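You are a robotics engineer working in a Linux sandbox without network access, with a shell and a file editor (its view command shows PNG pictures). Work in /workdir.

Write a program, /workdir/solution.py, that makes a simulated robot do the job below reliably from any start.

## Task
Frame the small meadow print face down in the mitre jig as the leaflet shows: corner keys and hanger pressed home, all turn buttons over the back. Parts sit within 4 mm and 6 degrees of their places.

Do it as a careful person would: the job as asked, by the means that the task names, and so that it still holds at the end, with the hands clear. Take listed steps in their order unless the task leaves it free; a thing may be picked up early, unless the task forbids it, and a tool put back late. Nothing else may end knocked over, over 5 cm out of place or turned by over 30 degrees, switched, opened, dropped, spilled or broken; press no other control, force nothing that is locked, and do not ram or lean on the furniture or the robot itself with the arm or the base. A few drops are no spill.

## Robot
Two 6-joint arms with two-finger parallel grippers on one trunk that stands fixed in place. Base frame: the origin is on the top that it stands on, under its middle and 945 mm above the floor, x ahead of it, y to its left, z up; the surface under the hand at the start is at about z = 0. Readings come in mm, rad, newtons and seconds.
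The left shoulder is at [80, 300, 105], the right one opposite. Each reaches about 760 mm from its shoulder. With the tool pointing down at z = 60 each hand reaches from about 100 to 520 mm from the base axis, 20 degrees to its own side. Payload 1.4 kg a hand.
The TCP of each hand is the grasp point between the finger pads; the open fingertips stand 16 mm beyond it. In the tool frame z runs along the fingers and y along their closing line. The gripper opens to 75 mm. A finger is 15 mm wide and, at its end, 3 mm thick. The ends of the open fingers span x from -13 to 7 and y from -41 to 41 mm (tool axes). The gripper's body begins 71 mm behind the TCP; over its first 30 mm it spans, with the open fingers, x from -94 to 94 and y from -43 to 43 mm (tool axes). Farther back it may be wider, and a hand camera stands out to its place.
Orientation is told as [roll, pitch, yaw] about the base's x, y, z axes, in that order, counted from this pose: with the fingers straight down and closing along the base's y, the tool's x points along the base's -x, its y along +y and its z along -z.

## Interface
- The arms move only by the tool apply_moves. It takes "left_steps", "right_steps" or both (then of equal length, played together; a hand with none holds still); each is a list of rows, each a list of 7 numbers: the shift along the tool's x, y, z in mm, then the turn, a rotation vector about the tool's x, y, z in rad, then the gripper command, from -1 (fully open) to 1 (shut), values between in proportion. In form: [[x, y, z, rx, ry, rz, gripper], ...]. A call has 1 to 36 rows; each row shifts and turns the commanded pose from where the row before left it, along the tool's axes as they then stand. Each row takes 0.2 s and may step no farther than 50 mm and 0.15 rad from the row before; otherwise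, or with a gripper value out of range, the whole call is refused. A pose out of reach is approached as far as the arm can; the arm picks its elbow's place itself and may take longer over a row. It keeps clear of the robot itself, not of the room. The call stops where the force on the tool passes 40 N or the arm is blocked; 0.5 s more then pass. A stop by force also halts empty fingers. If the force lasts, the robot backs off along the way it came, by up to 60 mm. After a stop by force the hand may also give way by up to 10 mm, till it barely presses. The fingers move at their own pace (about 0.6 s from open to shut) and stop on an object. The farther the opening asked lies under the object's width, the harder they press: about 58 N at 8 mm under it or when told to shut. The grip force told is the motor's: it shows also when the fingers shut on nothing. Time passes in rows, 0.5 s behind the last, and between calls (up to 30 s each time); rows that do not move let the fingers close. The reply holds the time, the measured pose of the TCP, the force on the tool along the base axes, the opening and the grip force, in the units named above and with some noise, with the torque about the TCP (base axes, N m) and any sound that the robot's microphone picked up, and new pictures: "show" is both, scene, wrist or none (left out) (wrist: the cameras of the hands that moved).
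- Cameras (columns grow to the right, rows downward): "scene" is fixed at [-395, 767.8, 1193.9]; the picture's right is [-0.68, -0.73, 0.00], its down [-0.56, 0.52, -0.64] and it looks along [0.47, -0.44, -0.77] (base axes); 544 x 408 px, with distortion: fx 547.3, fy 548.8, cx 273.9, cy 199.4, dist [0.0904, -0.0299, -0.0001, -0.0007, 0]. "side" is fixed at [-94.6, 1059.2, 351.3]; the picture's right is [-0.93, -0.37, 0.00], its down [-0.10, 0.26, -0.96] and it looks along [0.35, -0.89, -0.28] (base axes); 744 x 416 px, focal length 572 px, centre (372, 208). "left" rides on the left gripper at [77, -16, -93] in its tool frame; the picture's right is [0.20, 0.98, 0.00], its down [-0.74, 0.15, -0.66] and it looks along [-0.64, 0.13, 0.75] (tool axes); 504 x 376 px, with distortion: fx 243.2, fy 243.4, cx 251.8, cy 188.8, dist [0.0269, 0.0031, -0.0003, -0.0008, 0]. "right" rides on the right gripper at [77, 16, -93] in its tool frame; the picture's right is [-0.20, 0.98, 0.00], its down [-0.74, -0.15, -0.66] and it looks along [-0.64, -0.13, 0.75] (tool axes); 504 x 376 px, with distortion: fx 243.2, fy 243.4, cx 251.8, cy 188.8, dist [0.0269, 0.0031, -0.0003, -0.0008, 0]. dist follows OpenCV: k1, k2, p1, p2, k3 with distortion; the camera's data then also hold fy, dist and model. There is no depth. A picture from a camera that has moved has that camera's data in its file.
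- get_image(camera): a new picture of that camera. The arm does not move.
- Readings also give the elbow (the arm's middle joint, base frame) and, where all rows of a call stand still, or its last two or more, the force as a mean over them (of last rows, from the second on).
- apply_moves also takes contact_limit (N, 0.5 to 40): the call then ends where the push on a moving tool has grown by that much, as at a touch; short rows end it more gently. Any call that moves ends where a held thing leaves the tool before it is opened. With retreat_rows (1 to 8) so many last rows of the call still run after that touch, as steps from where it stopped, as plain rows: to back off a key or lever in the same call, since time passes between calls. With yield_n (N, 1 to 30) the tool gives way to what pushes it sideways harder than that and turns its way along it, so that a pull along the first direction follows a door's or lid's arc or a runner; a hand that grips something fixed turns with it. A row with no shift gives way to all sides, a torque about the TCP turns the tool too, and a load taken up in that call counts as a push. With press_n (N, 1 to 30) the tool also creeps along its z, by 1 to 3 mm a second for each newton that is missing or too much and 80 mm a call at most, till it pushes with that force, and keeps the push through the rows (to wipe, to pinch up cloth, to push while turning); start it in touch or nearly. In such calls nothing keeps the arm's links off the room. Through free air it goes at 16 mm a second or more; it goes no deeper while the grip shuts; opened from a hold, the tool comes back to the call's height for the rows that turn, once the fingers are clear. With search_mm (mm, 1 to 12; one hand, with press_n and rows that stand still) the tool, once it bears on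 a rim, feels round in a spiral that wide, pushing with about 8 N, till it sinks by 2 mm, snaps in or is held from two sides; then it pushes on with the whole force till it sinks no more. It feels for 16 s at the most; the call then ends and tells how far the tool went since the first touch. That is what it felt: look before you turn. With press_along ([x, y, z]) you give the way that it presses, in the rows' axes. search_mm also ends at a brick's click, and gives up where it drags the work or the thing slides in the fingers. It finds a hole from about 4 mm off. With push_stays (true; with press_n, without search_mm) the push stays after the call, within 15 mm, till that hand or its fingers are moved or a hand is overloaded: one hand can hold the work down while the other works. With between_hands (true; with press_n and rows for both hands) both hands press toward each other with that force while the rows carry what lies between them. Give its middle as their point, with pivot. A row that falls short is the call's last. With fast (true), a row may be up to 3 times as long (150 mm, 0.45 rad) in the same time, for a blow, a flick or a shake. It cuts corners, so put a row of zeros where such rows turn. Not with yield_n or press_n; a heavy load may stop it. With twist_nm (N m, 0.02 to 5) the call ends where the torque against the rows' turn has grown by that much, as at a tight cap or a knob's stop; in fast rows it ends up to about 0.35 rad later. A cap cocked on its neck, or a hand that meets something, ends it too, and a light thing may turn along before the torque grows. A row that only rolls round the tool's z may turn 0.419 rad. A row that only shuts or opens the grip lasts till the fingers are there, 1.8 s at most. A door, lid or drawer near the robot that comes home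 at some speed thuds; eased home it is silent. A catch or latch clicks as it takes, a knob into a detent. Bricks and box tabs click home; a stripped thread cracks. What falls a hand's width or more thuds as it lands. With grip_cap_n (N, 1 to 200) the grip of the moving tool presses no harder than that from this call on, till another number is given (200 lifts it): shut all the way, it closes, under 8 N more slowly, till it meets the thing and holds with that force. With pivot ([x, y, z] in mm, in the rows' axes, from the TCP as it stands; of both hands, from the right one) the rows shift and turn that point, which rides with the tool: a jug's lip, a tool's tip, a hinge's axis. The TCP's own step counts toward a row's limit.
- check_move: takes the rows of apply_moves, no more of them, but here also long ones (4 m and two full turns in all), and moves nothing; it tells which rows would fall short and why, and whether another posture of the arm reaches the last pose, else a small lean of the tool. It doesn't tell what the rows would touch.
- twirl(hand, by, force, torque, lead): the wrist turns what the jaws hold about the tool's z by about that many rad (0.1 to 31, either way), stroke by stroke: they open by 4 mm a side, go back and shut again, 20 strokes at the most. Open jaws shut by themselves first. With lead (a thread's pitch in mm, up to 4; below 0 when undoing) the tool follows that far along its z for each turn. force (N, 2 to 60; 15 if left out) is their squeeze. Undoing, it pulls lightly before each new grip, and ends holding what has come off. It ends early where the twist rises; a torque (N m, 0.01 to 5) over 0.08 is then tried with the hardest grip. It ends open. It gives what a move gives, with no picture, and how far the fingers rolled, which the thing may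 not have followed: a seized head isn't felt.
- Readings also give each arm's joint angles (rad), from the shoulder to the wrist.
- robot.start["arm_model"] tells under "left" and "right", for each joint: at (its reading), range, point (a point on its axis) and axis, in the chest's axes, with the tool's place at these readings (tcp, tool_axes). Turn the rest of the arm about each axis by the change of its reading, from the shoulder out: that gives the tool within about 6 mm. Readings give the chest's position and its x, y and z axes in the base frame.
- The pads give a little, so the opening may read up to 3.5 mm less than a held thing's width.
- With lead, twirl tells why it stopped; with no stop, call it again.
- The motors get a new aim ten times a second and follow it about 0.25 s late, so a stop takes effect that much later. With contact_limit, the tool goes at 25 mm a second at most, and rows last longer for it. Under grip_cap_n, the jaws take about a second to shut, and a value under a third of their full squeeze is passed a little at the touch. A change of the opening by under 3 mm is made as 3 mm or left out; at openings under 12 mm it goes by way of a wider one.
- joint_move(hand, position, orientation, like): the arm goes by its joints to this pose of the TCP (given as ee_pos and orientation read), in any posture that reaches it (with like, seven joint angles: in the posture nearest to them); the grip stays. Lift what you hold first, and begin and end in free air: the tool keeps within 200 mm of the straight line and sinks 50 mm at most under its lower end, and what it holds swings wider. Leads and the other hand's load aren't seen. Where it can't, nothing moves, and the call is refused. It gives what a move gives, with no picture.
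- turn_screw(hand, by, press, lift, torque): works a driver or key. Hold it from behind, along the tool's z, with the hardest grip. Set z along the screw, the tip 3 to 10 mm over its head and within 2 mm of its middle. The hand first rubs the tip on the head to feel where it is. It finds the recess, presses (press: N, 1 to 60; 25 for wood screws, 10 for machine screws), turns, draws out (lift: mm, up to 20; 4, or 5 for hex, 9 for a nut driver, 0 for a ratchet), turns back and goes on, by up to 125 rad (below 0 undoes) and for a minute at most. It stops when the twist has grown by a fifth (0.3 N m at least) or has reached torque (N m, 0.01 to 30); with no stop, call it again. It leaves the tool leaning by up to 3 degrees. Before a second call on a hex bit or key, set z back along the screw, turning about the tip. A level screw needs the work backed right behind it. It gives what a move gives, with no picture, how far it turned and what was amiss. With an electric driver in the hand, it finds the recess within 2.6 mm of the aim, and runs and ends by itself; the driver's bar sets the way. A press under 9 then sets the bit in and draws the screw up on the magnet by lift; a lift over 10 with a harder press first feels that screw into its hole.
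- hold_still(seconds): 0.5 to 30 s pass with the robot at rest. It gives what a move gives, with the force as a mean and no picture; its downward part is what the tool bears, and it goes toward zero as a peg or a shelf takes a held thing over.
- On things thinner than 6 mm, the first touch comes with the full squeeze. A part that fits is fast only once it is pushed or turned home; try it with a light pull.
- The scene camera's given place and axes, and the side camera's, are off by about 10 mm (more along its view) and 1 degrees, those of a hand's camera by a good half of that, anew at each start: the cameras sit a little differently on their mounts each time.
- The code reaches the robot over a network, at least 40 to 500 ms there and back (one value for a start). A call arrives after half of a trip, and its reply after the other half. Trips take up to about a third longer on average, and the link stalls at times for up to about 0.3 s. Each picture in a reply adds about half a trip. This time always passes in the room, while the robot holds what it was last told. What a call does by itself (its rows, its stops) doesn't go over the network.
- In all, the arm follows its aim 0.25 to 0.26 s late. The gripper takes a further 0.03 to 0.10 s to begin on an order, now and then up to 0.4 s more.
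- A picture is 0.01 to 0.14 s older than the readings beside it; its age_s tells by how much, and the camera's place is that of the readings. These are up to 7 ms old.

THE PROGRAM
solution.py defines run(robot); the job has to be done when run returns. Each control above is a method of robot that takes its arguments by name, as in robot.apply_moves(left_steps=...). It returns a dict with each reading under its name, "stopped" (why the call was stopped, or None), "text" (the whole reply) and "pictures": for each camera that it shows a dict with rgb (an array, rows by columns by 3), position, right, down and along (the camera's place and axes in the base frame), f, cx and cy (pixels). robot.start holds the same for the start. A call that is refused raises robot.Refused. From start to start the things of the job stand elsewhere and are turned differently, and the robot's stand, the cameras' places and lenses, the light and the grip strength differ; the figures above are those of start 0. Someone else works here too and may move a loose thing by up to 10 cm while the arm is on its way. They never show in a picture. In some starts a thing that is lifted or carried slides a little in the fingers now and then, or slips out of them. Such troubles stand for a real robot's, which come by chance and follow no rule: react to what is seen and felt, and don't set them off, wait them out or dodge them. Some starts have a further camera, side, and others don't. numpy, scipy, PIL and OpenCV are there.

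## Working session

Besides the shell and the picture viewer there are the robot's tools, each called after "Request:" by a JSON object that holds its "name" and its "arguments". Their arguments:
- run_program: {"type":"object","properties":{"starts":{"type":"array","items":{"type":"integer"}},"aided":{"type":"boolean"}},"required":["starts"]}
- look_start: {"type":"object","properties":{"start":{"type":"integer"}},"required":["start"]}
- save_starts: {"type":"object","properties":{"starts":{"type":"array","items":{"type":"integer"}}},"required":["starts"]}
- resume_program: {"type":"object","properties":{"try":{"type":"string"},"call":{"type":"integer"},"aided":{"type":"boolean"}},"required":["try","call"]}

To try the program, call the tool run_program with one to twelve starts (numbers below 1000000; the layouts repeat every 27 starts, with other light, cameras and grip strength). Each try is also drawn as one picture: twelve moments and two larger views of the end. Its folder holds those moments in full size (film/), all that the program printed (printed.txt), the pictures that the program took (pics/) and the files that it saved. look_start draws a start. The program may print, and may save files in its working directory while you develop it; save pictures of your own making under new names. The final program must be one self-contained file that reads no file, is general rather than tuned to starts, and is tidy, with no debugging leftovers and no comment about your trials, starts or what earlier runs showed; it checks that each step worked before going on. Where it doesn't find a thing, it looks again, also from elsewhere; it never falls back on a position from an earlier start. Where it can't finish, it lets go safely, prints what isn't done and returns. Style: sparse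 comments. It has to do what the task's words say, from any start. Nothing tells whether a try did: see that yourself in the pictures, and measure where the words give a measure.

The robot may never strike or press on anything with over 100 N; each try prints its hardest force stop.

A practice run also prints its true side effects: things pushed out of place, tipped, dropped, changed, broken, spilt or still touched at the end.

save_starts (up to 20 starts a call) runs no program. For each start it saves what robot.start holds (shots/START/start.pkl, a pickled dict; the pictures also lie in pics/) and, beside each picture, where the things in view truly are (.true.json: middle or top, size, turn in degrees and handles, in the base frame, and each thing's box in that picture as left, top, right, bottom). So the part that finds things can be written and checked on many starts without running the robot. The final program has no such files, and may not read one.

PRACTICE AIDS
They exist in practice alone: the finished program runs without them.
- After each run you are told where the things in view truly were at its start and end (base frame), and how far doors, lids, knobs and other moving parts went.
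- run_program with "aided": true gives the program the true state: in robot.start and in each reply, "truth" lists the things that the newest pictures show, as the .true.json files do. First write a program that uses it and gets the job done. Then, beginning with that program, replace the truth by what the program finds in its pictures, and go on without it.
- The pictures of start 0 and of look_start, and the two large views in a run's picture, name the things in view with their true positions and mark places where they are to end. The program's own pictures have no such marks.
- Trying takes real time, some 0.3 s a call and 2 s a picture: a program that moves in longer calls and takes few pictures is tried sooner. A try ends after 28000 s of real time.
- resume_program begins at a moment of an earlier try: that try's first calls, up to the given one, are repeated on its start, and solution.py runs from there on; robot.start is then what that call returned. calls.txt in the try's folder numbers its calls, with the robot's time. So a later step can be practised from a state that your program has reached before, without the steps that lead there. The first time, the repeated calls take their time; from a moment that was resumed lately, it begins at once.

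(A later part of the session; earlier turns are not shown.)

```bash
cd /workdir && cat src/a_geometry.py src/b_vision.py src/d_models.py
```

```text
"""Frames the small meadow print face down in the mitre jig, as the leaflet shows.

Lengths are in mm, poses are 4 x 4 matrices in the base frame with z = 0 on the bench.
"""
import itertools
from collections import Counter
from contextlib import suppress

import cv2
import numpy as np
from scipy.spatial import ConvexHull
from scipy.spatial.transform import Rotation

# ---------------------------------------------------------------- geometry

norm = np.linalg.norm
rad = np.radians
DOWN = np.diag([-1., 1., -1.])
UP = np.array([0., 0., 1.])


class Failed(Exception):
    """A step did not work."""


def rot(v):
    return cv2.Rodrigues(np.array(v, float))[0]


def rotvec(R):
    return Rotation.from_matrix(R).as_rotvec()


def pose(p=(0, 0, 0), R=np.eye(3)):
    T = np.eye(4)
    T[:3, :3], T[:3, 3] = R, p
    return T


def inv(T):
    return pose(-T[:3, :3].T @ T[:3, 3], T[:3, :3].T)


def app(T, X):
    return np.asarray(X, float) @ T[:3, :3].T + T[:3, 3]


def twist(v):
    return pose(v[:3], rot(v[3:]))


def untwist(T):
    return np.r_[T[:3, 3], rotvec(T[:3, :3])]


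def shift(x=0., y=0., z=0.):
    return pose((x, y, z))


def turn(x=0., y=0., z=0.):
    """Turns by these degrees about x, then y, then z."""
    return pose(R=rot([0, 0, rad(z)]) @ rot([0, rad(y), 0]) @ rot([rad(x), 0, 0]))


def flat(x, y, z=0., yaw=0.):
    return shift(x, y, z) @ turn(z=yaw)


def yaw_of(T):
    return np.degrees(np.arctan2(T[1, 0], T[0, 0]))


def wrap(a, period=360.):
    return (a + period / 2) % period - period / 2


def downward(p, yaw=0., pitch=0., roll=0.):
    """Tool pose with the fingers down; pitch swings them away from the camera's side."""
    return pose(p) @ turn(roll, -pitch, yaw) @ pose(R=DOWN)


def blend(A, B, t):
    return pose(A[:3, 3] + t * (B[:3, 3] - A[:3, 3]), A[:3, :3] @ rot(t * rotvec(A[:3, :3].T @ B[:3, :3])))


def apart(A, B):
    """Distance and angle in degrees between two poses."""
    c = (np.trace(A[:3, :3].T @ B[:3, :3]) - 1) / 2
    return norm(A[:3, 3] - B[:3, 3]), np.degrees(np.arccos(np.clip(c, -1, 1)))


def ramp(x, a, b):
    return np.clip((x - a) / (b - a), 0, 1)


def robust_fit(fun, x, scale, prior, iters=3, weights=1.):
    """Gauss-Newton with Cauchy weights and a prior around zero; gives x, residuals, information."""
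    for _ in range(iters):
        r = fun(x)
        J = np.stack([(fun(x + e) - r) / 1e-4 for e in np.eye(len(x)) * 1e-4], 1)
        w = weights / (1 + (r / scale) ** 2)
        H = J.T @ (J * w[:, None])
        x = x - np.linalg.solve(H + np.diag(1 / prior ** 2), J.T @ (w * r) + x / prior ** 2)
    return x, fun(x), H


# ---------------------------------------------------------------- pictures and model fitting

def grab(im, uv):
    shape = uv.shape[:-1]
    uv = uv.reshape(shape[0], -1, 2).astype(np.float32)
    out = cv2.remap(im, uv[..., 0], uv[..., 1], cv2.INTER_LINEAR, borderMode=cv2.BORDER_REPLICATE)
    return out.reshape(shape + im.shape[2:])


def covered(D, balls):
    """Which rays from the origin meet one of these balls (x, y, z, radius)."""
    C = balls[:, :3]
    return (D @ C.T / norm(D, axis=-1)[..., None] > np.sqrt(np.maximum((C * C).sum(1) - balls[:, 3] ** 2, 0))).any(-1)


class Picture:
    """A hand camera's picture, with maps of how much each pixel looks like each material."""

    def __init__(self, data, mount, opening, T=np.eye(4)):
        self.f = np.array([data['f'], data.get('fy', data['f'])])
        self.c = np.array([data['cx'], data['cy']])
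        self.k = np.array(data.get('dist', np.zeros(5)), float)
        self.T, self.mount, self.opening = T, mount, opening
        self.im = data['rgb'].astype(np.float32)
        self.size = np.array(self.im.shape[1::-1])
        own = self.hand_mask()
        grey = np.median(self.im[cv2.erode(own, np.ones((15, 15))) > 0], 0) + 4
        self.hidden = cv2.dilate(own, np.ones((7, 7))).astype(np.float32)
        smooth = (cv2.GaussianBlur(self.im, (0, 0), .7) + 4) * grey.mean() / grey * [.985, .985, 1.03]
        r, g, b = np.log(smooth).transpose(2, 0, 1).astype(np.float32)
        self.red, self.warm, self.light = r - g, g - b, g - np.log(grey.mean())
        yellow = np.maximum(ramp(g - b, .42, .62) * ramp(r - g, .62, .52), ramp(g - b - 1.5 * abs(r - g), .1, .2)) * ramp(r - g, -.15, -.05)
        self.maps = {
            'blue': ramp(b - r, .2, .36),
            'yellow': yellow,
            'wood': ramp(r - g - .7 * np.clip(g - b, -.06, .1), .075, .155) * (1 - yellow),
            'finger': ramp(self.light, .62, .42) * ramp(np.hypot(r - g, g - b + .04), .2, .12),
        }
        self.maps['solid'] = self.maps['wood'] + yellow
        self.maps['metal'] = 1 - self.maps['solid']
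        self.maps['slot'], self.maps['paper'] = -self.light, 2 * self.light
        glare = ramp(cv2.GaussianBlur(self.im, (0, 0), .7).max(2), 205, 225) * ramp(g - b, -.02, .02)
        pale = np.maximum(glare, .45 * ramp(g - b, .12, .26))
        self.maps['brass'] = np.maximum(yellow, pale * cv2.dilate(cv2.erode(yellow, np.ones((2, 2))), np.ones((25, 25))))

    def project(self, X):
        x, y = X[..., 0] / X[..., 2], X[..., 1] / X[..., 2]
        r, k = np.minimum(x * x + y * y, 3), self.k
        g = 1 + r * (k[0] + r * (k[1] + r * k[4]))
        return np.stack([x * g + 2 * k[2] * x * y + k[3] * (r + 2 * x * x),
                         y * g + k[2] * (r + 2 * y * y) + 2 * k[3] * x * y], -1) * self.f + self.c

    def ray(self, uv):
        uv = np.asarray(uv, float)
        X = np.concatenate([(uv - self.c) / self.f, np.ones(uv.shape[:-1] + (1,))], -1)
        for _ in range(4):
            X[..., :2] += (uv - self.project(X)) / self.f
        return X

    def on_level(self, uv, z):
        d = self.ray(uv) @ self.T[:3, :3].T
        return self.T[:3, 3] + d * ((z - self.T[2, 3]) / np.minimum(d[..., 2:], -1e-3))

    def pixels(self, X):
        """Pixels of points in the base frame, and which of them are in sight."""
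        C = app(inv(self.T), X)
        front = C[..., 2] > 15
        C[..., 2] = np.maximum(C[..., 2], 15)
        uv = self.project(C)
        return uv, front & (uv > 3).all(-1) & (uv < self.size - 4).all(-1) & (grab(self.hidden, uv) < .5)

    def read(self, image, X):
        uv, seen = self.pixels(X)
        return np.where(seen, grab(self.maps[image] if isinstance(image, str) else image, uv), np.nan)

    def hand_mask(self):
        mask = np.zeros(self.im.shape[:2], np.uint8)
        parts = [(P + [0, self.opening / 2, 0]) * [1, s, 1] for P in FINGER_PARTS for s in (1, -1)]
        parts.append(np.array([(x, y, z) for x, z in ((9, -58), (9, -90), (-60, -58), (-60, -100))
                               for y in (-self.opening / 2 - 27, self.opening / 2 + 27)]))
        for P in parts:
            uv = self.project(app(inv(self.mount), P))
            cv2.fillConvexPoly(mask, cv2.convexHull(uv.round().astype(np.int32)), 1)
        return mask

    def hide(self, balls):
        D = self.ray(np.stack(np.meshgrid(np.arange(2, self.size[0], 4), np.arange(2, self.size[1], 4)), -1))
        mask = covered(D, moved(inv(self.T), balls)).astype(np.float32)
        self.hidden = np.maximum(self.hidden, cv2.resize(mask, tuple(self.size)))

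    def blobs(self, material, least):
        mask = (self.maps[material] > .5) & (self.hidden < .5)
        n, labels, stats, _ = cv2.connectedComponentsWithStats(mask.astype(np.uint8))
        return [np.argwhere(labels == i)[:, ::-1].astype(float) for i in range(1, n) if stats[i, 4] >= least]


def hull(V):
    e = ConvexHull(V).equations
    return e[np.unique(e.round(4), axis=0, return_index=True)[1]]


def cast(H, origin, D, grow=0.):
    """Distance along each ray to a convex solid."""
    d = D @ H[:, :3].T
    t = -(H[:, :3] @ origin + H[:, 3] - grow) / np.where(abs(d) < 1e-9, 1e-9, d)
    near, far = np.where(d < 0, t, -np.inf).max(-1), np.where(d >= 0, t, np.inf).min(-1)
    return np.where((near < far) & (near > 0), near, np.inf)


def ring(points, z):
    return [(x, y, z) for x, y in points]


def rect(x0, x1, y0, y1, inset=0.):
    (x0, x1), (y0, y1) = sorted((x0, x1)), sorted((y0, y1))
    return [(x0 + inset, y0 + inset), (x1 - inset, y0 + inset), (x1 - inset, y1 - inset), (x0 + inset, y1 - inset)]


def circle(r, x=0., y=0., n=16):
    return [(x + r * np.cos(a), y + r * np.sin(a)) for a in np.arange(n) * 2 * np.pi / n]


def prism(points, z0, z1):
    return ring(points, z0), ring(points, z1)


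class Shape:
    """Convex solids of known materials; their outlines are what is matched in pictures."""

    def __init__(self):
        self.edges, self.kinds, self.solids = np.zeros((0, 2, 3)), np.array([], str), []

    def add(self, material, *rings, edges=True):
        rings = [np.array(r, float) for r in rings]
        self.solids.append((hull(np.vstack(rings)), material))
        if edges:
            E = [(r[i - 1], r[i]) for r in rings for i in range(len(r))]
            E += [pair for a, b in zip(rings, rings[1:]) for pair in zip(a, b)]
            self.edges = np.concatenate([self.edges, [e for e in E if norm(e[1] - e[0]) > .1]])
            self.kinds = np.concatenate([self.kinds, [material] * (len(self.edges) - len(self.kinds))])
        return self

    def join(self, other, T=np.eye(4), edges=True):
        self.solids += [(H @ inv(T), m) for H, m in other.solids]
        if edges:
            self.edges = np.concatenate([self.edges, app(T, other.edges)])
            self.kinds = np.concatenate([self.kinds, other.kinds])
        return self

    def among(self, T, others):
        """This shape at T, together with the solids of other (shape, pose) pairs that may hide it."""
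        scene = Shape().join(self)
        for shape, at in others:
            scene.join(shape, inv(T) @ at, False)
        return scene

    def seen_material(self, T, D):
        """Material met by camera rays D; T takes the shape into the camera's frame."""
        origin, D = inv(T)[:3, 3], D @ T[:3, :3]
        depth = [cast(H, origin, D) for H, _ in self.solids] + [np.full(len(D), 1e9)]
        return np.array([m for _, m in self.solids] + ['none'])[np.argmin(depth, 0)]

    def outline(self, pic, T, gap=3.):
        """Visible points where a material ends: points, pixels, outward normals, their edges' numbers."""
        ends = app(T, self.edges)
        ends[..., 2] = np.maximum(ends[..., 2], 15)
        count = np.clip(norm(pic.project(ends[:, 1]) - pic.project(ends[:, 0]), axis=1) / gap, 1, 100).astype(int)
        i = np.repeat(np.arange(len(count)), count)
        t = np.concatenate([(np.arange(n) + .5) / n for n in count])
        along = self.edges[i, 1] - self.edges[i, 0]
        X = self.edges[i, 0] + along * t[:, None]
        C = app(T, X)
        C[:, 2] = np.maximum(C[:, 2], 1)
        uv = pic.project(C)
        d = pic.project(C + along @ T[:3, :3].T * 1e-4) - uv
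        N = d[:, ::-1] * [1, -1] / (norm(d, axis=1)[:, None] + 1e-12)
        ok = (C[:, 2] > 15) & (uv > 4).all(1) & (uv < pic.size - 5).all(1) & (grab(pic.hidden, uv) < .5)
        origin = inv(T)[:3, 3]
        depth = norm(X - origin, axis=1)
        for H, _ in self.solids:
            ok[ok] = cast(H, origin, (X[ok] - origin) / depth[ok, None], -.03) > depth[ok] - .4
        X, uv, N, i = X[ok], uv[ok], N[ok], i[ok]
        a, b, far_a, far_b = [self.seen_material(T, pic.ray(uv + k * N)) == self.kinds[i] for k in (-.3, .3, -2, 2)]
        ok = (a != b) & (far_a == a) & (far_b == b)
        return X[ok], uv[ok], (N * np.where(a, 1, -1)[:, None])[ok], i[ok]


def find_edges(pic, uv, N, kinds, reach, avoid_hand=True):
    """Seeks along each normal for the step at which the material ends."""
    ks = np.arange(-reach - 3, reach + 3.01, .5)
    P = uv[:, None] + ks[None, :, None] * N[:, None]
    side = N[:, None, ::-1] * [1, -1]
    colour = (grab(pic.im, P) + grab(pic.im, P + side) + grab(pic.im, P - side)) / 3
    step = norm(colour[:, 8:-4] - colour[:, 4:-8], axis=2)
    inside = np.zeros(P.shape[:2], np.float32)
    for kind in set(kinds):
        inside[kinds == kind] = grab(pic.maps[kind], P[kinds == kind]) if kind in pic.maps else -.1 * ks
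    score = np.sqrt(step) * np.clip(inside[:, 2:-10] - inside[:, 11:-1], 0, 1) * np.exp(-.5 * (ks[6:-6] / reach) ** 2)
    if avoid_hand:
        score *= grab(pic.hidden, P[:, 6:-6]) < .5
    score[:, 1:-1] *= (step[:, 1:-1] >= step[:, 2:]) & (step[:, 1:-1] > step[:, :-2])
    k, j = score[:, 1:-1].argmax(1) + 1, np.arange(len(uv))
    a, b, c = step[j, k - 1], step[j, k], step[j, k + 1]
    offset = ks[6:-6][k] + np.clip(.25 * (a - c) / np.minimum(a - 2 * b + c, -1e-6), -.5, .5)
    return score[j, k] > 1.3, uv + offset[:, None] * N


class Fit:
    """Pose of a shape in some pictures; slack is the expected error in x, y, z (mm) and about them (degrees)."""

    def __init__(self, pics, shape, T, slack, reaches=(10, 6, 3, 2)):
        slack = np.r_[slack[:3], rad(slack[3:])]
        free = slack > 0
        x = np.zeros(free.sum())
        self.T, self.share, self.count = T, 0., 0

        def posed(x):
            v = np.zeros(6)
            v[free] = x
            return T @ twist(v)

        for reach in reaches:
            found, sought, met, weights = [], [], [], []
            for pic in pics:
                X, uv, N, i = shape.outline(pic, inv(pic.T) @ posed(x))
                if len(X):
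                    kinds = shape.kinds[i]
                    ok, at = find_edges(pic, uv, N, kinds, reach)
                    weights += list(1 / (.1 * np.bincount(i[ok])[i[ok]] + .2))  # the points of one edge err together
                    found.append((pic, inv(pic.T), X[ok], N[ok], at[ok]))
                    sought += list(kinds)
                    met += list(kinds[ok])
            if sum(len(f[2]) for f in found) < 8:
                self.share, self.count = 0., 0
                return

            def errors(x):
                P = posed(x)
                return np.concatenate([((pic.project(app(C @ P, X)) - at) * N).sum(1) for pic, C, X, N, at in found])

            x, r, self.information = robust_fit(errors, x, reach / 4, slack[free], weights=np.array(weights))
            self.T, self.count = posed(x), int((abs(r) < 1).sum())
            met = np.array(met)[abs(r) < 1]
            self.share = min([self.count / len(sought)] + [((met == k).sum() + 8) / sought.count(k) + .1 for k in set(sought)])


def best_fit(pics, shape, starts, slack, reaches=(6, 4, 3, 2), good=.85):
    """The first good fit from these starting poses, or else the best."""
    best = None
    for T in starts:
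        fit = Fit(pics, shape, T, slack, reaches)
        best = fit if best is None or fit.share > best.share + .02 else best
        if best.share > good:
            break
    return best


# ---------------------------------------------------------------- the gripper as its camera sees it

FINGER_OUTER = np.array([(5.2, 3.67, 12.1), (5.4, 7.49, -10.4), (5.4, 8.59, -14.4), (5.7, 17.86, -37), (5.2, 24, -50.8)])
FINGER_INNER = np.array([(3.5, .56, 15.2), (-5.7, .6, 15.5), (-9.5, .59, 11.9), (-18.7, .5, .9), (-34.5, 1.56, -16.6),
                         (-50.3, 2.6, -34.7)])
FINGER_PARTS = [np.array([(5.5, 0, 16), (-6, 0, 16), (5.5, 3, 16), (-6, 3, 16), (5.5, 0, -14), (5.5, 8.6, -14),
                          (-32, 1, -14), (-32, 6, -14)]),
                np.array([(5.5, 0, -14), (5.5, 8.6, -14), (-32, 1, -14), (5.5, 1, -62), (5.5, 25, -62), (5.5, 24, -50),
                          (-72, 3, -58)])]
TIP = 16.


def nominal_mount(side):
    along = np.array([-.644, .133 * side, .753])
    right = np.array([along[1], -along[0], 0]) / norm(along[:2])
    along /= norm(along)
    return pose((77, -16 * side, -93), np.stack([right, np.cross(along, right), along], 1))


def fit_mount(pics, side):
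    """The camera's pose on the gripper, from the outlines of the empty fingers."""
    x, t = np.zeros(6), (np.arange(12)[:, None] + .5) / 12
    for reach in (45, 30, 20, 10, 5, 3, 2):
        found, T = [], inv(nominal_mount(side) @ twist(x))
        for pic, sign, (line, out) in itertools.product(pics, (1, -1), ((FINGER_OUTER, 1), (FINGER_INNER, -1))):
            line = (line + [0, pic.opening / 2, 0]) * [1, sign, 1]
            X = np.vstack([a + (b - a) * t for a, b in zip(line, line[1:])])
            uv = pic.project(app(T, X))
            d = pic.project(app(T, X + np.repeat(np.diff(line, axis=0), len(t), 0) * 1e-3)) - uv
            N = d[:, ::-1] * [1, -1] / norm(d, axis=1)[:, None]
            N *= np.sign(N[:, :1]) * sign * out
            ok, at = find_edges(pic, uv, N, np.full(len(X), 'finger'), reach, False)
            ok &= (at > 2).all(1) & (at < pic.size - 3).all(1)
            found.append((pic, X[ok], N[ok], at[ok]))

        def errors(x):
            T = inv(nominal_mount(side) @ twist(x))
            return np.concatenate([((pic.project(app(T, X)) - at) * N).sum(1) for pic, X, N, at in found])

        x, r, H = robust_fit(errors, x, reach / 4, np.r_[[6.] * 3, [.015] * 3] / max(1, reach / 5))
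    return nominal_mount(side) @ twist(x), (abs(r) < 1).sum() / (216 * len(pics))


# ---------------------------------------------------------------- the kit

JIG_LEVEL = 12.
PLATE_TOP = 5.1
DEPTH, LIP = 22., 8.
LENGTHS = {'short': 178., 'long': 229.}
PIVOTS = {'short': (0.,), 'long': (-40., 40.)}
SIDES = {'right': ('short', flat(0, -99.5, 0, 0)), 'far': ('long', flat(74, 0, 0, 90)),
         'near': ('long', flat(-74, 0, 0, -90)), 'left': ('short', flat(0, 99.5, 0, 180))}
SHEET = 63.5, 89.
THICKNESS = {'glazing': 2., 'mount': 2., 'print': 2., 'foam': 5., 'back': 3.}
RACK_SLOTS = {'print': 72.9, 'glazing': 36.9, 'foam': -.5, 'mount': -35.5, 'back': -71.8}
CORNERS = [flat(a * 74.6, b * 100.1, 0, -45 * a * b) for a in (1, -1) for b in (1, -1)]


def jig_shape():
    """Origin on the jig's floor, x along its arrow."""
    plate = (-58.6, 58.6, -84.05, 84.05)
    shape = Shape().add('blue', *prism(rect(*plate), 0, 1.6), ring(rect(*plate, 3.3), PLATE_TOP))
    for a, b in itertools.product((1, -1), repeat=2):
        for r in (a * 89.5, a * 103.5, b * 70, b * 129), (a * 44.5, a * 89.5, b * 115, b * 129):
            shape.add('blue', *prism(rect(*r), 0, 6.8), ring(rect(*r, 3.2), 10))
    for part in [(29.1, 0), (-3.4, 29.3), (-3.4, -29.3)], rect(-29.05, -3.4, -9.85, 9.85):
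        shape.add('yellow', *prism(part, PLATE_TOP, PLATE_TOP + .1))
    return shape


def mitred(kind, y0, y1):
    half = LENGTHS[kind] / 2 - 15
    return [(y0 - half, y0), (half - y0, y0), (half - y1, y1), (y1 - half, y1)]


def moulding_shape(kind, buttons=True):
    """Origin under its middle, y towards the rebate."""
    shape = Shape().add('wood', *prism(mitred(kind, -15, 9), 0, DEPTH)).add('wood', *prism(mitred(kind, 9, 15), 0, LIP))
    for x in PIVOTS[kind] if buttons else ():
        shape.join(BUTTON, shift(x, 2, DEPTH))
    return shape


def key_shape():
    """Origin under its middle, x along it."""
    shape = Shape()
    for a in (1, -1):
        shape.add('brass', ring([(0, -1.9), (a * 8.7, -4.1), (a * 8.7, 4.1), (0, 1.9)], 0),
                  *prism([(0, -3.05), (a * 9.94, -5.44), (a * 9.94, 5.44), (0, 3.05)], 3, 16))
    return shape


def sheet_shape(name):
    """Origin in the middle of its face, x towards its top, z through it to its back."""
    w, h = SHEET
    parts = [(-w, w, -h, h)] if name != 'mount' else [(-w, w, 66, h), (-w, w, -h, -66), (41.3, w, -66, 66), (-w, -41.3, -66, 66)]
    shape = Shape()
    for part in parts:
        shape.add(name, *prism(rect(*part), 0, THICKNESS[name]))
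    return shape


def in_rack(name):
    return pose((0, RACK_SLOTS[name] + THICKNESS[name] / 2, 6 + SHEET[0]), np.array([[0., -1, 0], [0, 0, -1], [1, 0, 0]]))


JIG = jig_shape()
BUTTON = Shape().add('brass', *prism(rect(-4.5, 20, -4.9, 4.9), 0, 2)).add('brass', *prism(rect(8, 20, -1.5, 1.5), 2, 12))
MOULDINGS = {kind: moulding_shape(kind) for kind in LENGTHS}
LEAFLET = Shape().add('paper', *[[(x, -210, 5.5), (x, 210, 5.5), (x + 149, 210, 263.5), (x + 149, -210, 263.5)] for x in (0, .2)])
KEY = key_shape()
KEY_SLOT = Shape()
for end in 10.2, -10.2:
    KEY_SLOT.add('slot', *prism([(0, -3.4), (end, -5.75), (end, 5.75), (0, 3.4)], DEPTH, DEPTH + .1))
HOLDER = Shape().add('holder', *prism(rect(-60, 60, -94.5, 94.5), 0, 26))
SHEETS = {name: sheet_shape(name) for name in THICKNESS}
POST, POST_AT = Shape().add('metal', *prism(circle(3.87), 4.9, 5)), 22.
HANGER = Shape().add('brass', *prism(circle(9.05), 0, 9)).add('brass', *prism(rect(6, 27.9, -7.7, 7.7), 0, 2))
HANGER.add('hole', *prism(circle(4.2), 9, 9.05)).add('hole', *prism(circle(3.95, 19.8), 2, 2.05))
```

```bash
cd /workdir && cat src/c_kinematics.py src/e_arm.py
```

```text
# ---------------------------------------------------------------- kinematics

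UPPER, FORE, BEND = 264., np.hypot(245, 60), np.arctan2(60, 245)
WRIST_TO_TCP = np.array([44., 0., 166.3])
LOW = np.array([-2.4, -1.45, .5, -1.5, -1.5, -2.03])
HIGH = np.array([2.4, 2., 2.95, 1.5, 1.5, 2.03])


def joints_for(side, T):
    """Joint angles of an ideal arm at a tool pose; None beyond its reach."""
    R = T[:3, :3]
    w = T[:3, 3] - R @ WRIST_TO_TCP - [60, 300 * side, 105]
    azimuth = np.arctan2(w[1], w[0])
    R = rot([0, 0, -azimuth]) @ R
    swing, pitch = np.arcsin(np.clip(R[1, 2], -1, 1)), np.arctan2(R[0, 2], -R[2, 2])
    M = (rot([0, -pitch, 0]) @ rot([swing, 0, 0]) @ DOWN).T @ R
    r, h = np.hypot(w[0], w[1]) - 20 - 74 * np.sin(pitch), w[2] + 74 * np.cos(pitch)
    c = (UPPER ** 2 + r * r + h * h - FORE ** 2) / (2 * UPPER * np.hypot(r, h))
    if abs(c) > 1:
        return None
    shoulder = np.arctan2(r, h) - np.arccos(c)
    elbow = np.arctan2(r - UPPER * np.sin(shoulder), h - UPPER * np.cos(shoulder)) + BEND - shoulder
    return np.array([azimuth, shoulder, elbow, np.pi - pitch - shoulder - elbow, swing, np.arctan2(M[1, 0], M[0, 0])])


def chain(side, q):
    """Tool pose of an ideal arm, and a point on and the direction of each joint's axis."""
    Z = rot([0, 0, q[0]])
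    foot, f = np.array([60., 300 * side, 105]), q[1] + q[2] - BEND
    shoulder = foot + Z[:, 0] * 20
    elbow = shoulder + UPPER * (Z[:, 0] * np.sin(q[1]) + UP * np.cos(q[1]))
    wrist = elbow + FORE * (Z[:, 0] * np.sin(f) + UP * np.cos(f))
    B = Z @ rot([0, q[1] + q[2] + q[3] - np.pi, 0])
    centre = wrist - 74 * B[:, 2]
    R = B @ rot([q[4], 0, 0]) @ DOWN @ rot([0, 0, q[5]])
    return (pose(centre + R @ WRIST_TO_TCP, R), np.array([foot, shoulder, elbow, wrist, centre, centre]),
            np.array([UP, Z[:, 1], Z[:, 1], Z[:, 1], B[:, 0], R[:, 2]]))


def gravity(side, q):
    T, P, A = chain(side, q)
    places = np.array([P[0], (P[1] + P[2]) / 2, (P[2] + P[3]) / 2, P[3] + .74 * (P[4] - P[3]) + 30 * A[4], P[4],
                       app(T, (-35, 0, -90))])
    weights = np.triu(np.tile([0, .0144, .0096, .0046, .0039, .0059], (6, 1)))
    lever = weights @ places - weights.sum(1)[:, None] * P
    return lever[:, 0] * A[:, 1] - lever[:, 1] * A[:, 0]


def margin(q):
    return -1. if q is None else min((q - LOW).min(), (HIGH - q).min())


class Calibration:
    """How the true tool pose follows from the motors: offsets, sag, play, and the arm's and tool's seats."""
    MEAN = np.r_[np.zeros(6), rad([0, .035, .02, .4, .55, 0]), rad([-.14, -.04, -.02, -.03, -.05, -.05]), np.zeros(6),
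                 0, 0, .7, 0, 0, 0]
    SPREAD = np.r_[[.05] * 6, rad([.01, .03, .04, .25, .25, .2]), [rad(.03)] * 6,
                   1.5, 1.5, 1.5, .01, .01, 1e-5, .4, .25, .4, .002, .003, .002]

    def __init__(self, side, x=np.zeros(30)):
        self.side, self.x = side, x
        v = self.MEAN + x * self.SPREAD
        self.offset, self.sag, self.play = v[:6], v[6:12], v[12:18]
        self.base, self.tool = pose(R=rot(v[21:24])), twist(v[24:])
        home = downward((400, 300 * side, 125))
        self.base[:3, 3] = home[:3, 3] + v[18:21] - self.pose(joints_for(side, home))[:3, 3]

    def pose(self, q, way=0., load=None):
        load = gravity(self.side, q) if load is None else load
        return self.base @ chain(self.side, q + self.offset + self.sag * load + self.play * way)[0] @ self.tool

    def joints(self, T, way=0.):
        q = joints_for(self.side, inv(self.base) @ T @ inv(self.tool))
        if q is not None:
            q = q - self.offset - self.play * way
            return q - self.sag * gravity(self.side, q)


def fit_calibration(views, jig, x):
    """Both arms' calibrations and the jig's pose; a view is (side, joints, way, jig in the tool's frame)."""
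    loads = [gravity(side, q) for side, q, *_ in views]

    def unpack(x):
        return {1: Calibration(1, x[3:33]), -1: Calibration(-1, x[33:])}, jig @ flat(x[0] * 40, x[1] * 40, 0, x[2] * 8)

    def errors(x):
        arms, J = unpack(x)
        out = []
        for (side, q, way, seen), load in zip(views, loads):
            E = inv(J) @ arms[side].pose(q, way, load) @ seen
            out += [E[:3, 3] / .3, (E - E.T)[[2, 0, 1], [1, 2, 0]] / rad(.16)]
        return np.concatenate(out)

    x = robust_fit(errors, x, 1e3, np.ones(63), 1)[0]
    x = robust_fit(errors, x, 4., np.ones(63), 2)[0]
    return x, *unpack(x)


# ---------------------------------------------------------------- moving an arm

FRICTION = np.array([4.2, 15, 6, 7.5, 7.5, 7]) / 1000
SCATTER = np.array([1.2, 3, 6, 4, 2, 2]) / 1000
OPEN = 75.
FEET = np.array([(60, y, z, radius) for y in (300, -300) for z, radius in ((15, 46), (55, 48), (105, 68))], float)


class Slipped(Failed):
    """The held thing left the fingers."""


class Short(Failed):
    """An arm fell short of a pose."""


def box(T, x0, x1, y0, y1, z0, z1):
    """An obstacle: the pose of its middle, inverted, and its half sizes."""
    low, high = np.array([x0, y0, z0]), np.array([x1, y1, z1])
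    return inv(T @ pose((low + high) / 2)), abs(high - low) / 2


def box_gaps(balls, boxes):
    """Least distance from balls (x, y, z, radius) to each box."""
    M, half = np.array([b[0] for b in boxes]), np.array([b[1] for b in boxes])
    d = abs(balls[:, :3] @ M[:, :3, :3].transpose(0, 2, 1) + M[:, None, :3, 3]) - half[:, None]
    return (norm(np.maximum(d, 0), axis=2) + np.minimum(d.max(2), 0) - balls[:, 3]).min(1)


def ball_gap(a, b):
    return (norm(a[:, None, :3] - b[None, :, :3], axis=2) - a[:, 3:] - b[:, 3]).min()


def beads(points, radius, step):
    """Balls along a polyline."""
    points = np.array(points, float)
    P = np.vstack([np.linspace(a, b, int(norm(b - a) / step) + 2) for a, b in zip(points, points[1:])])
    return np.c_[P, np.full(len(P), radius)]


def moved(T, balls):
    return np.c_[app(T, balls[:, :3]), balls[:, 3]]


FINGER_BALLS = np.vstack([
    beads([(4, 1.5, -58), (4, 1.5, 14.5), (-5, 1.5, 14.5), (-35, 2, -14), (-62, 2, -39), (-92, 2, -53), (-92, 2, -68)], 1.5, 11),
    beads([(4, 3, 3), (4, 7, -14), (4, 23, -52), (4, 23, -66), (-92, 23, -66), (-92, 23, -53), (-62, 16, -39), (-35, 7, -14)], 1.5, 14)])
LINKS = slice(-14, None)


class Arm:
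    def __init__(self, job, name):
        self.job, self.name, self.side = job, name, 1 if name == 'left' else -1
        self.cal, self.mount = Calibration(self.side), nominal_mount(self.side)
        self.fix, self.way, self.droop, self.q = np.eye(4), np.zeros(6), np.zeros(6), None
        self.gap, self.load, self.hold = OPEN, None, np.eye(4)
        self.update(job.robot.start)
        self.aim, self.aim_known = self.read, False
        self.body = np.array([(x, y, -82, 24) for x in (-72, -40, -8) for y in (-22, 22)] +
                             [(-44, 0, -118, 34), (80, -16 * self.side, -107, 25), (30, -8 * self.side, -120, 18)], float)
        self.parked = np.array([.85 * self.side, -.55, 1.85, 1.35, 0, 0])
        self.parked_balls = np.array([ball for ball in self.balls(self.parked) if ball[3] > 2])

    def update(self, reply):
        self.read = pose(reply[self.name + '_ee_pos'], Rotation.from_euler('xyz', reply[self.name + '_orientation']).as_matrix() @ DOWN)
        q = joints_for(self.side, self.read)
        if self.q is not None:
            self.way = np.clip(self.way + (q - self.q) / .0024, -1, 1)
        self.q, self.opening = q, reply[self.name + '_opening']
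        self.force = np.array(reply[self.name + '_contact_force'])

    @property
    def T(self):
        return self.fix @ self.cal.pose(self.q, self.way)

    @property
    def other(self):
        return self.job.right if self.side > 0 else self.job.left

    def joints(self, T, way=0.):
        return self.cal.joints(inv(self.fix) @ T, way)

    # clearance

    def hand_balls(self, gap=None):
        fingers = FINGER_BALLS + [0, (self.gap if gap is None else gap) / 2, 0, 0]
        return np.vstack([fingers, fingers * [1, -1, 1, 1], self.body])

    def balls(self, q, gap=None, loaded=True):
        T, P, A = chain(self.side, q + self.cal.offset)
        links = [[(*P[4], 36), (*(P[4] + 62 * A[4]), 44), (*((P[3] + P[4]) / 2 + 58 * A[4]), 34)],
                 np.c_[np.linspace(P[3], P[2], 6), [40, 36, 36, 40, 45, 50]], np.c_[np.linspace(P[2], P[1], 5), [45] * 5]]
        hand = self.hand_balls(gap)
        if loaded and self.load:
            hand = np.vstack([hand, moved(self.hold, self.load.kind.balls)])
        return moved(self.fix @ self.cal.base, np.vstack([moved(T, hand)] + links))

    def clearance(self, q, gap=None, skip=(), other=True):
        """Least distance from the arm and its load to the room, the mast and the other arm, as it is or else parked."""
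        if margin(q) < 0:
            return -np.inf
        B, skip = self.balls(q, gap), (*skip, self.load)
        least = min(box_gaps(B[:-1], [b for name, b in self.job.obstacles.items() if name not in skip]).min(),
                    (norm(B[:, :2], axis=1) - B[:, 3]).min() - 55, ball_gap(B[:LINKS.start], FEET))
        return min(least, ball_gap(B, self.other.balls(self.other.q)) - 10 if other else ball_gap(B, self.other.parked_balls) - 35)

    def room(self, T, gap=None, skip=(), other=False):
        return self.clearance(self.joints(T), gap, skip, other)

    # rows

    def send(self, aims, gap=None):
        """Plays these commanded poses."""
        self.gap = self.gap if gap is None else gap
        grip = float(np.clip(1 - 2 * self.gap / OPEN, -1, 1))
        path = [self.aim]
        for aim in aims:
            distance, angle = apart(path[-1], aim)
            n, last = int(max(distance / 45, angle / 8)) + 1, path[-1]
            path += [blend(last, aim, (i + 1) / n) for i in range(n)]
        rows = [[*map(float, untwist(inv(a) @ b)), grip] for a, b in zip(path, path[1:])]
        for i in range(0, len(rows), 36):
            lead = self.aim @ inv(self.read)
            reply = self.job.call('apply_moves', **{self.name + '_steps': rows[i:i + 36]})
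            if reply['stopped'] or any('reach' in key for key in reply):
                self.aim, self.aim_known = self.read if reply['stopped'] or i else lead @ self.read, False
                if 'left the tool' in (reply['stopped'] or ''):
                    raise Slipped(f'something slipped out of the {self.name} hand')
                raise Short(f"the {self.name} arm was stopped: {reply['stopped'] or 'out of reach'}")
        self.aim = path[-1]

    def aim_at(self, q):
        return chain(self.side, np.clip(q, LOW - .03, HIGH + .03))[0]

    def lag(self):
        """How far each joint's command leads it, beyond what holds it against gravity."""
        return joints_for(self.side, self.aim) - self.q - self.droop

    def follow(self, qs, learn=True):
        """Goes through these joint angles, leading each joint by its friction."""
        lead, aims, first, last = np.clip(self.lag() / FRICTION, -1, 1), [], self.q, self.q
        for q in qs:
            lead = np.clip(lead + (q - last) / .002, -1, 1)
            aims.append(self.aim_at(q + self.droop + lead * FRICTION))
            last = q
        self.send(aims + aims[-1:])
        if learn:
            self.droop = self.droop + .4 * (abs(self.q - first) > .015) * np.clip(self.lag() - lead * FRICTION, -.02, .02)

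    def settle(self, T, across=.5, height=.8, angle=.8, point=(0, 0, TIP), tries=14, way=UP):
        """Brings a point of the tool to its place in small steps, by the joints that are likeliest to get it there."""
        weights = np.diag(1 / np.r_[across, across, height, [rad(angle)] * 3])
        weights[:2, 2] = -way[:2] / way[2] / across
        for _ in range(tries):
            now = self.T
            e = weights @ np.r_[app(T, point) - app(now, point), rotvec(T[:3, :3] @ now[:3, :3].T)]
            if max(norm(e[:2]), abs(e[2]), norm(e[3:])) < 1:
                return True
            ideal, P, A = chain(self.side, self.q + self.cal.offset)
            J = weights @ np.c_[np.cross(A, app(ideal, point) - P), A].T
            options = []
            for used in list(itertools.product((False, True), repeat=6))[1:]:
                dq = np.zeros(6)
                dq[list(used)] = np.linalg.lstsq(J[:, used], e, rcond=None)[0]
                scatter = np.minimum(SCATTER, .4 * SCATTER + .4 * abs(dq)) * used
                options.append((norm(e - J @ dq) ** 2 + norm(J * scatter) ** 2, dq))
            dq = min(options, key=lambda o: o[0])[1]
            lag, sign = self.lag(), np.sign(dq)
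            lag = np.where(dq == 0, lag, sign * np.clip(lag * sign, .8 * FRICTION, FRICTION + .02))
            self.send([self.aim_at(self.q + self.droop + lag + dq)] * 2)
        return False

    def dip(self, T, point, rise, depth):
        """Lowers a point of the tool through its place at T by the shoulder alone, while friction holds the other joints."""
        q, shoulder = self.joints(T), np.eye(6)[1]
        _, P, A = chain(self.side, q + self.cal.offset)
        way = np.cross(A[1], app(T, point) - P[1])
        start = self.fix @ self.cal.pose(q + shoulder * rise / way[2])
        self.move(start, 8)
        n = _S['calls']  # DEV
        self.settle(start, .35, 1.6, 1, point, 18, way)
        e = app(self.T, point) - app(T, point); say('dip', _S['calls'] - n, e - way * e[2] / way[2], e[2]); q0 = self.q  # DEV
        angle = (app(T, point)[2] - depth - app(self.T, point)[2]) / way[2] + FRICTION[1]
        rest = self.q + self.droop + self.lag() / 2
        self.send([self.aim_at(rest + shoulder * (angle - self.lag()[1] / 2) * t) for t in (0, .4, .7, 1, 1)])
        e = app(self.T, point) - app(T, point); say('dipped', e - way * e[2] / way[2], e[2], (self.q - q0) * 1000, self.force)  # DEV

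    def wiggle(self, T, radius, turns=2, start=None):
        """Circles on the way to a pose, so that friction holds neither the joints nor a part that is being set in."""
        angles = np.arange(8 * turns + 3) * np.pi / 4
        radii = radius * np.minimum(1, np.minimum(angles + .8, angles[-1] - angles) / 2.3)
        centres = [T if start is None else blend(start, T, t) for t in ramp(angles, 0, angles[-8])]
        qs = [self.joints(shift(r * np.cos(a), r * np.sin(a)) @ centre) for r, a, centre in zip(radii, angles, centres)]
        if min(map(margin, qs)) < -.03:
            return self.move(T)
        self.send([self.aim_at(q + self.droop) for q in qs])

    def line(self, T, step=25., start=None):
        start = self.T if start is None else start
        distance, angle = apart(start, T)
        n = int(max(distance / step, angle / min(6, step / 2))) + 1
        return [self.joints(blend(start, T, (i + 1) / n)) for i in range(n)]

    def move(self, T, step=15.):
        """Straight to a pose, without looking for obstacles."""
        qs = self.line(T, step)
        if min(map(margin, qs)) < -.03:
            raise Failed(f'the {self.name} arm cannot reach')
        self.follow(qs)

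    def above(self, T, height):
        """The pose so much higher, leaning forward where the arm is at its end."""
        heading = rad(self.heading_to(T[:3, 3]))
        for lean in range(0, 50, 4):
            goal = pose(T[:3, 3] + UP * height, rot(rad(lean) * np.array([np.sin(heading), -np.cos(heading), 0])) @ T[:3, :3])
            if margin(self.joints(goal)) > .01:
                return goal
        raise Failed(f'the {self.name} arm cannot rise')

    def lift(self, height, step=15.):
        first = shift(z=min(height, 25)) @ self.T
        if height > 25 and margin(self.joints(first)) > 0:
            return self.follow(self.line(first, step) + self.line(self.above(self.T, height), step, first))
        return self.move(self.above(self.T, height), step)

    def fingers(self, gap):
        self.send([self.aim] * 3, gap)

    def push(self, force):
        """Bears down till something snaps home or the force is reached, and comes back."""
        start, depth = self.aim, 0.
        while not self.job.snapped and self.force[2] < force and depth < 85:
            depth += np.clip((force - self.force[2]) / 1.2, 3, 12)
            self.send([shift(z=-depth) @ start] * 3)
            say('push', depth, self.force, app(self.T, (0, 0, TIP)), self.job.snapped)
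        self.send([shift(z=-depth * t) @ start for t in (.7, .4, .1)])

    def renew_aim(self):
        """A stop or a push leaves the commanded pose unknown; this sets it anew, in free air."""
        if not self.aim_known:
            angles = Rotation.from_matrix(self.read[:3, :3] @ DOWN).as_euler('xyz')
            aim = self.read
            self.job.call('joint_move', hand=self.name, position=aim[:3, 3].tolist(), orientation=angles.tolist(),
                          like=self.job.reply[self.name + '_joint angles'])
            self.aim, self.aim_known = aim, True

    # planning

    def between(self, a, b):
        n = int(max(abs(b - a).max() / .09, apart(chain(self.side, a)[0], chain(self.side, b)[0])[0] / 28)) + 1
        return [a + (b - a) * (i + 1) / n for i in range(n)]

    def route(self, goal, skip=()):
        """Legs of joint angles that lead to the goal, clear of everything."""
        start = self.q
        ends = self.clearance(np.clip(start, LOW, HIGH), skip=skip), self.clearance(goal, skip=skip)
        if ends[1] < 0:
            raise Failed(f'the {self.name} arm has no room at its goal')
        near = [chain(self.side, q)[0][:3, 3] for q in (start, goal)]

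        def free(qs):
            for q in qs:
                if margin(q) < -.035:
                    return False
                p = chain(self.side, q)[0][:3, 3]
                need = min([18] + [e - 3 + .15 * norm(p - at) for e, at in zip(ends, near)])
                if self.clearance(np.clip(q, LOW, HIGH), skip=skip) < need:
                    return False
            return True

        line = self.line(self.fix @ self.cal.pose(goal))
        if free(line) and abs(np.diff([start] + line, axis=0)).max() < .3:
            return [line]
        if free(self.between(start, goal)):
            return [self.between(start, goal)]
        trees = [(start, None)], [(goal, None)]
        for i in range(1500):
            spread = .15 + i / 400
            target = np.clip(start + (goal - start) * self.job.random.random() +
                             self.job.random.normal(0, spread, 6) * [1, .8, .8, 1, .6, 1], LOW + .12, HIGH - .12)
            joined = []
            for tree in trees:
                node = min(tree, key=lambda n: norm(n[0] - target))
                if free(self.between(node[0], target)[::-1]):
                    tree.append((target, node))
                    joined.append(tree[-1])
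            if len(joined) == 2:
                path = []
                for node in joined:
                    path.reverse()
                    while node:
                        path.append(node[0])
                        node = node[1]
                legs, i = [], 0
                while i < len(path) - 1:
                    j = next(j for j in range(len(path) - 1, i, -1) if j <= i + 1 or free(self.between(path[i], path[j])))
                    legs.append(self.between(path[i], path[j]))
                    i = j
                return legs
        raise Failed(f'the {self.name} arm finds no way')

    def travel(self, T, skip=()):
        if apart(self.T, T)[0] > 90 and margin(self.cal.joints(T)) > 0:
            self.fix = np.eye(4)
        if self.other.in_way(self, T):
            self.other.park()
        self.go(self.joints(T), skip)

    def go(self, q, skip=()):
        for last in False, False, True:
            try:
                self.renew_aim()
                for leg in self.route(q, skip):
                    self.follow(leg)
                return
            except Short:
                if last:
                    raise

    def in_way(self, mover, T):
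        if self.load is not None or margin(mover.joints(T)) < 0:
            return False
        return ball_gap(mover.balls(mover.joints(T)), self.balls(self.q)) < 80

    def park(self):
        if abs(self.q - self.parked).max() > .1:
            self.go(self.parked)

    # looking

    def look(self):
        self.send([self.aim])
        data = self.job.call('get_image', camera=self.name)['pictures'][self.name]
        pic = Picture(data, self.mount, self.opening, self.T @ self.mount)
        pic.data, self.picture = data, pic
        pic.hide(np.vstack([self.balls(self.q)[LINKS], self.other.balls(self.other.q, loaded=False)]))
        return pic

    def viewpoint(self, target, distance, heading, tilt, roll=0., ahead=20.):
        """Tool pose whose camera has the target this far off, in the free part of its picture."""
        R = downward((0, 0, 0), heading, tilt, roll)[:3, :3]
        ray = R @ np.array([-np.sin(rad(ahead)), .06 * self.side, np.cos(rad(ahead))])
        return pose(np.asarray(target) - ray * distance - R @ self.mount[:3, 3], R)

    def heading_to(self, p):
        return np.degrees(np.arctan2(p[1] - 300 * self.side, p[0] - 60))

    def view(self, target, distance, heading=None, tilt=0., ahead=20.):
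        """Goes to the nearest possible viewpoint to the one asked for, and takes a picture."""
        self.gap = self.gap if self.load else OPEN
        heading = self.heading_to(target) if heading is None else heading
        options = itertools.product((0, 15, -15, 30, -30, 50, -50, 75, -75, 105, -105, 180), (0, -15, 10, 20, 32, 45),
                                    (0, 25, 55, 90), (0, -12, 12))
        for dh, dt, dd, da in sorted(options, key=lambda o: abs(o[0]) + 2 * abs(o[1]) + .7 * o[2] + 1.5 * abs(o[3])):
            T = self.viewpoint(target, distance + dd, heading + dh, tilt + dt, 0, ahead + da)
            if margin(self.joints(T)) > .03 and self.room(T, other=self.other.load is not None) > 14:
                self.travel(T)
                return self.job.look(self)
        raise Failed(f'the {self.name} arm cannot look there')
```

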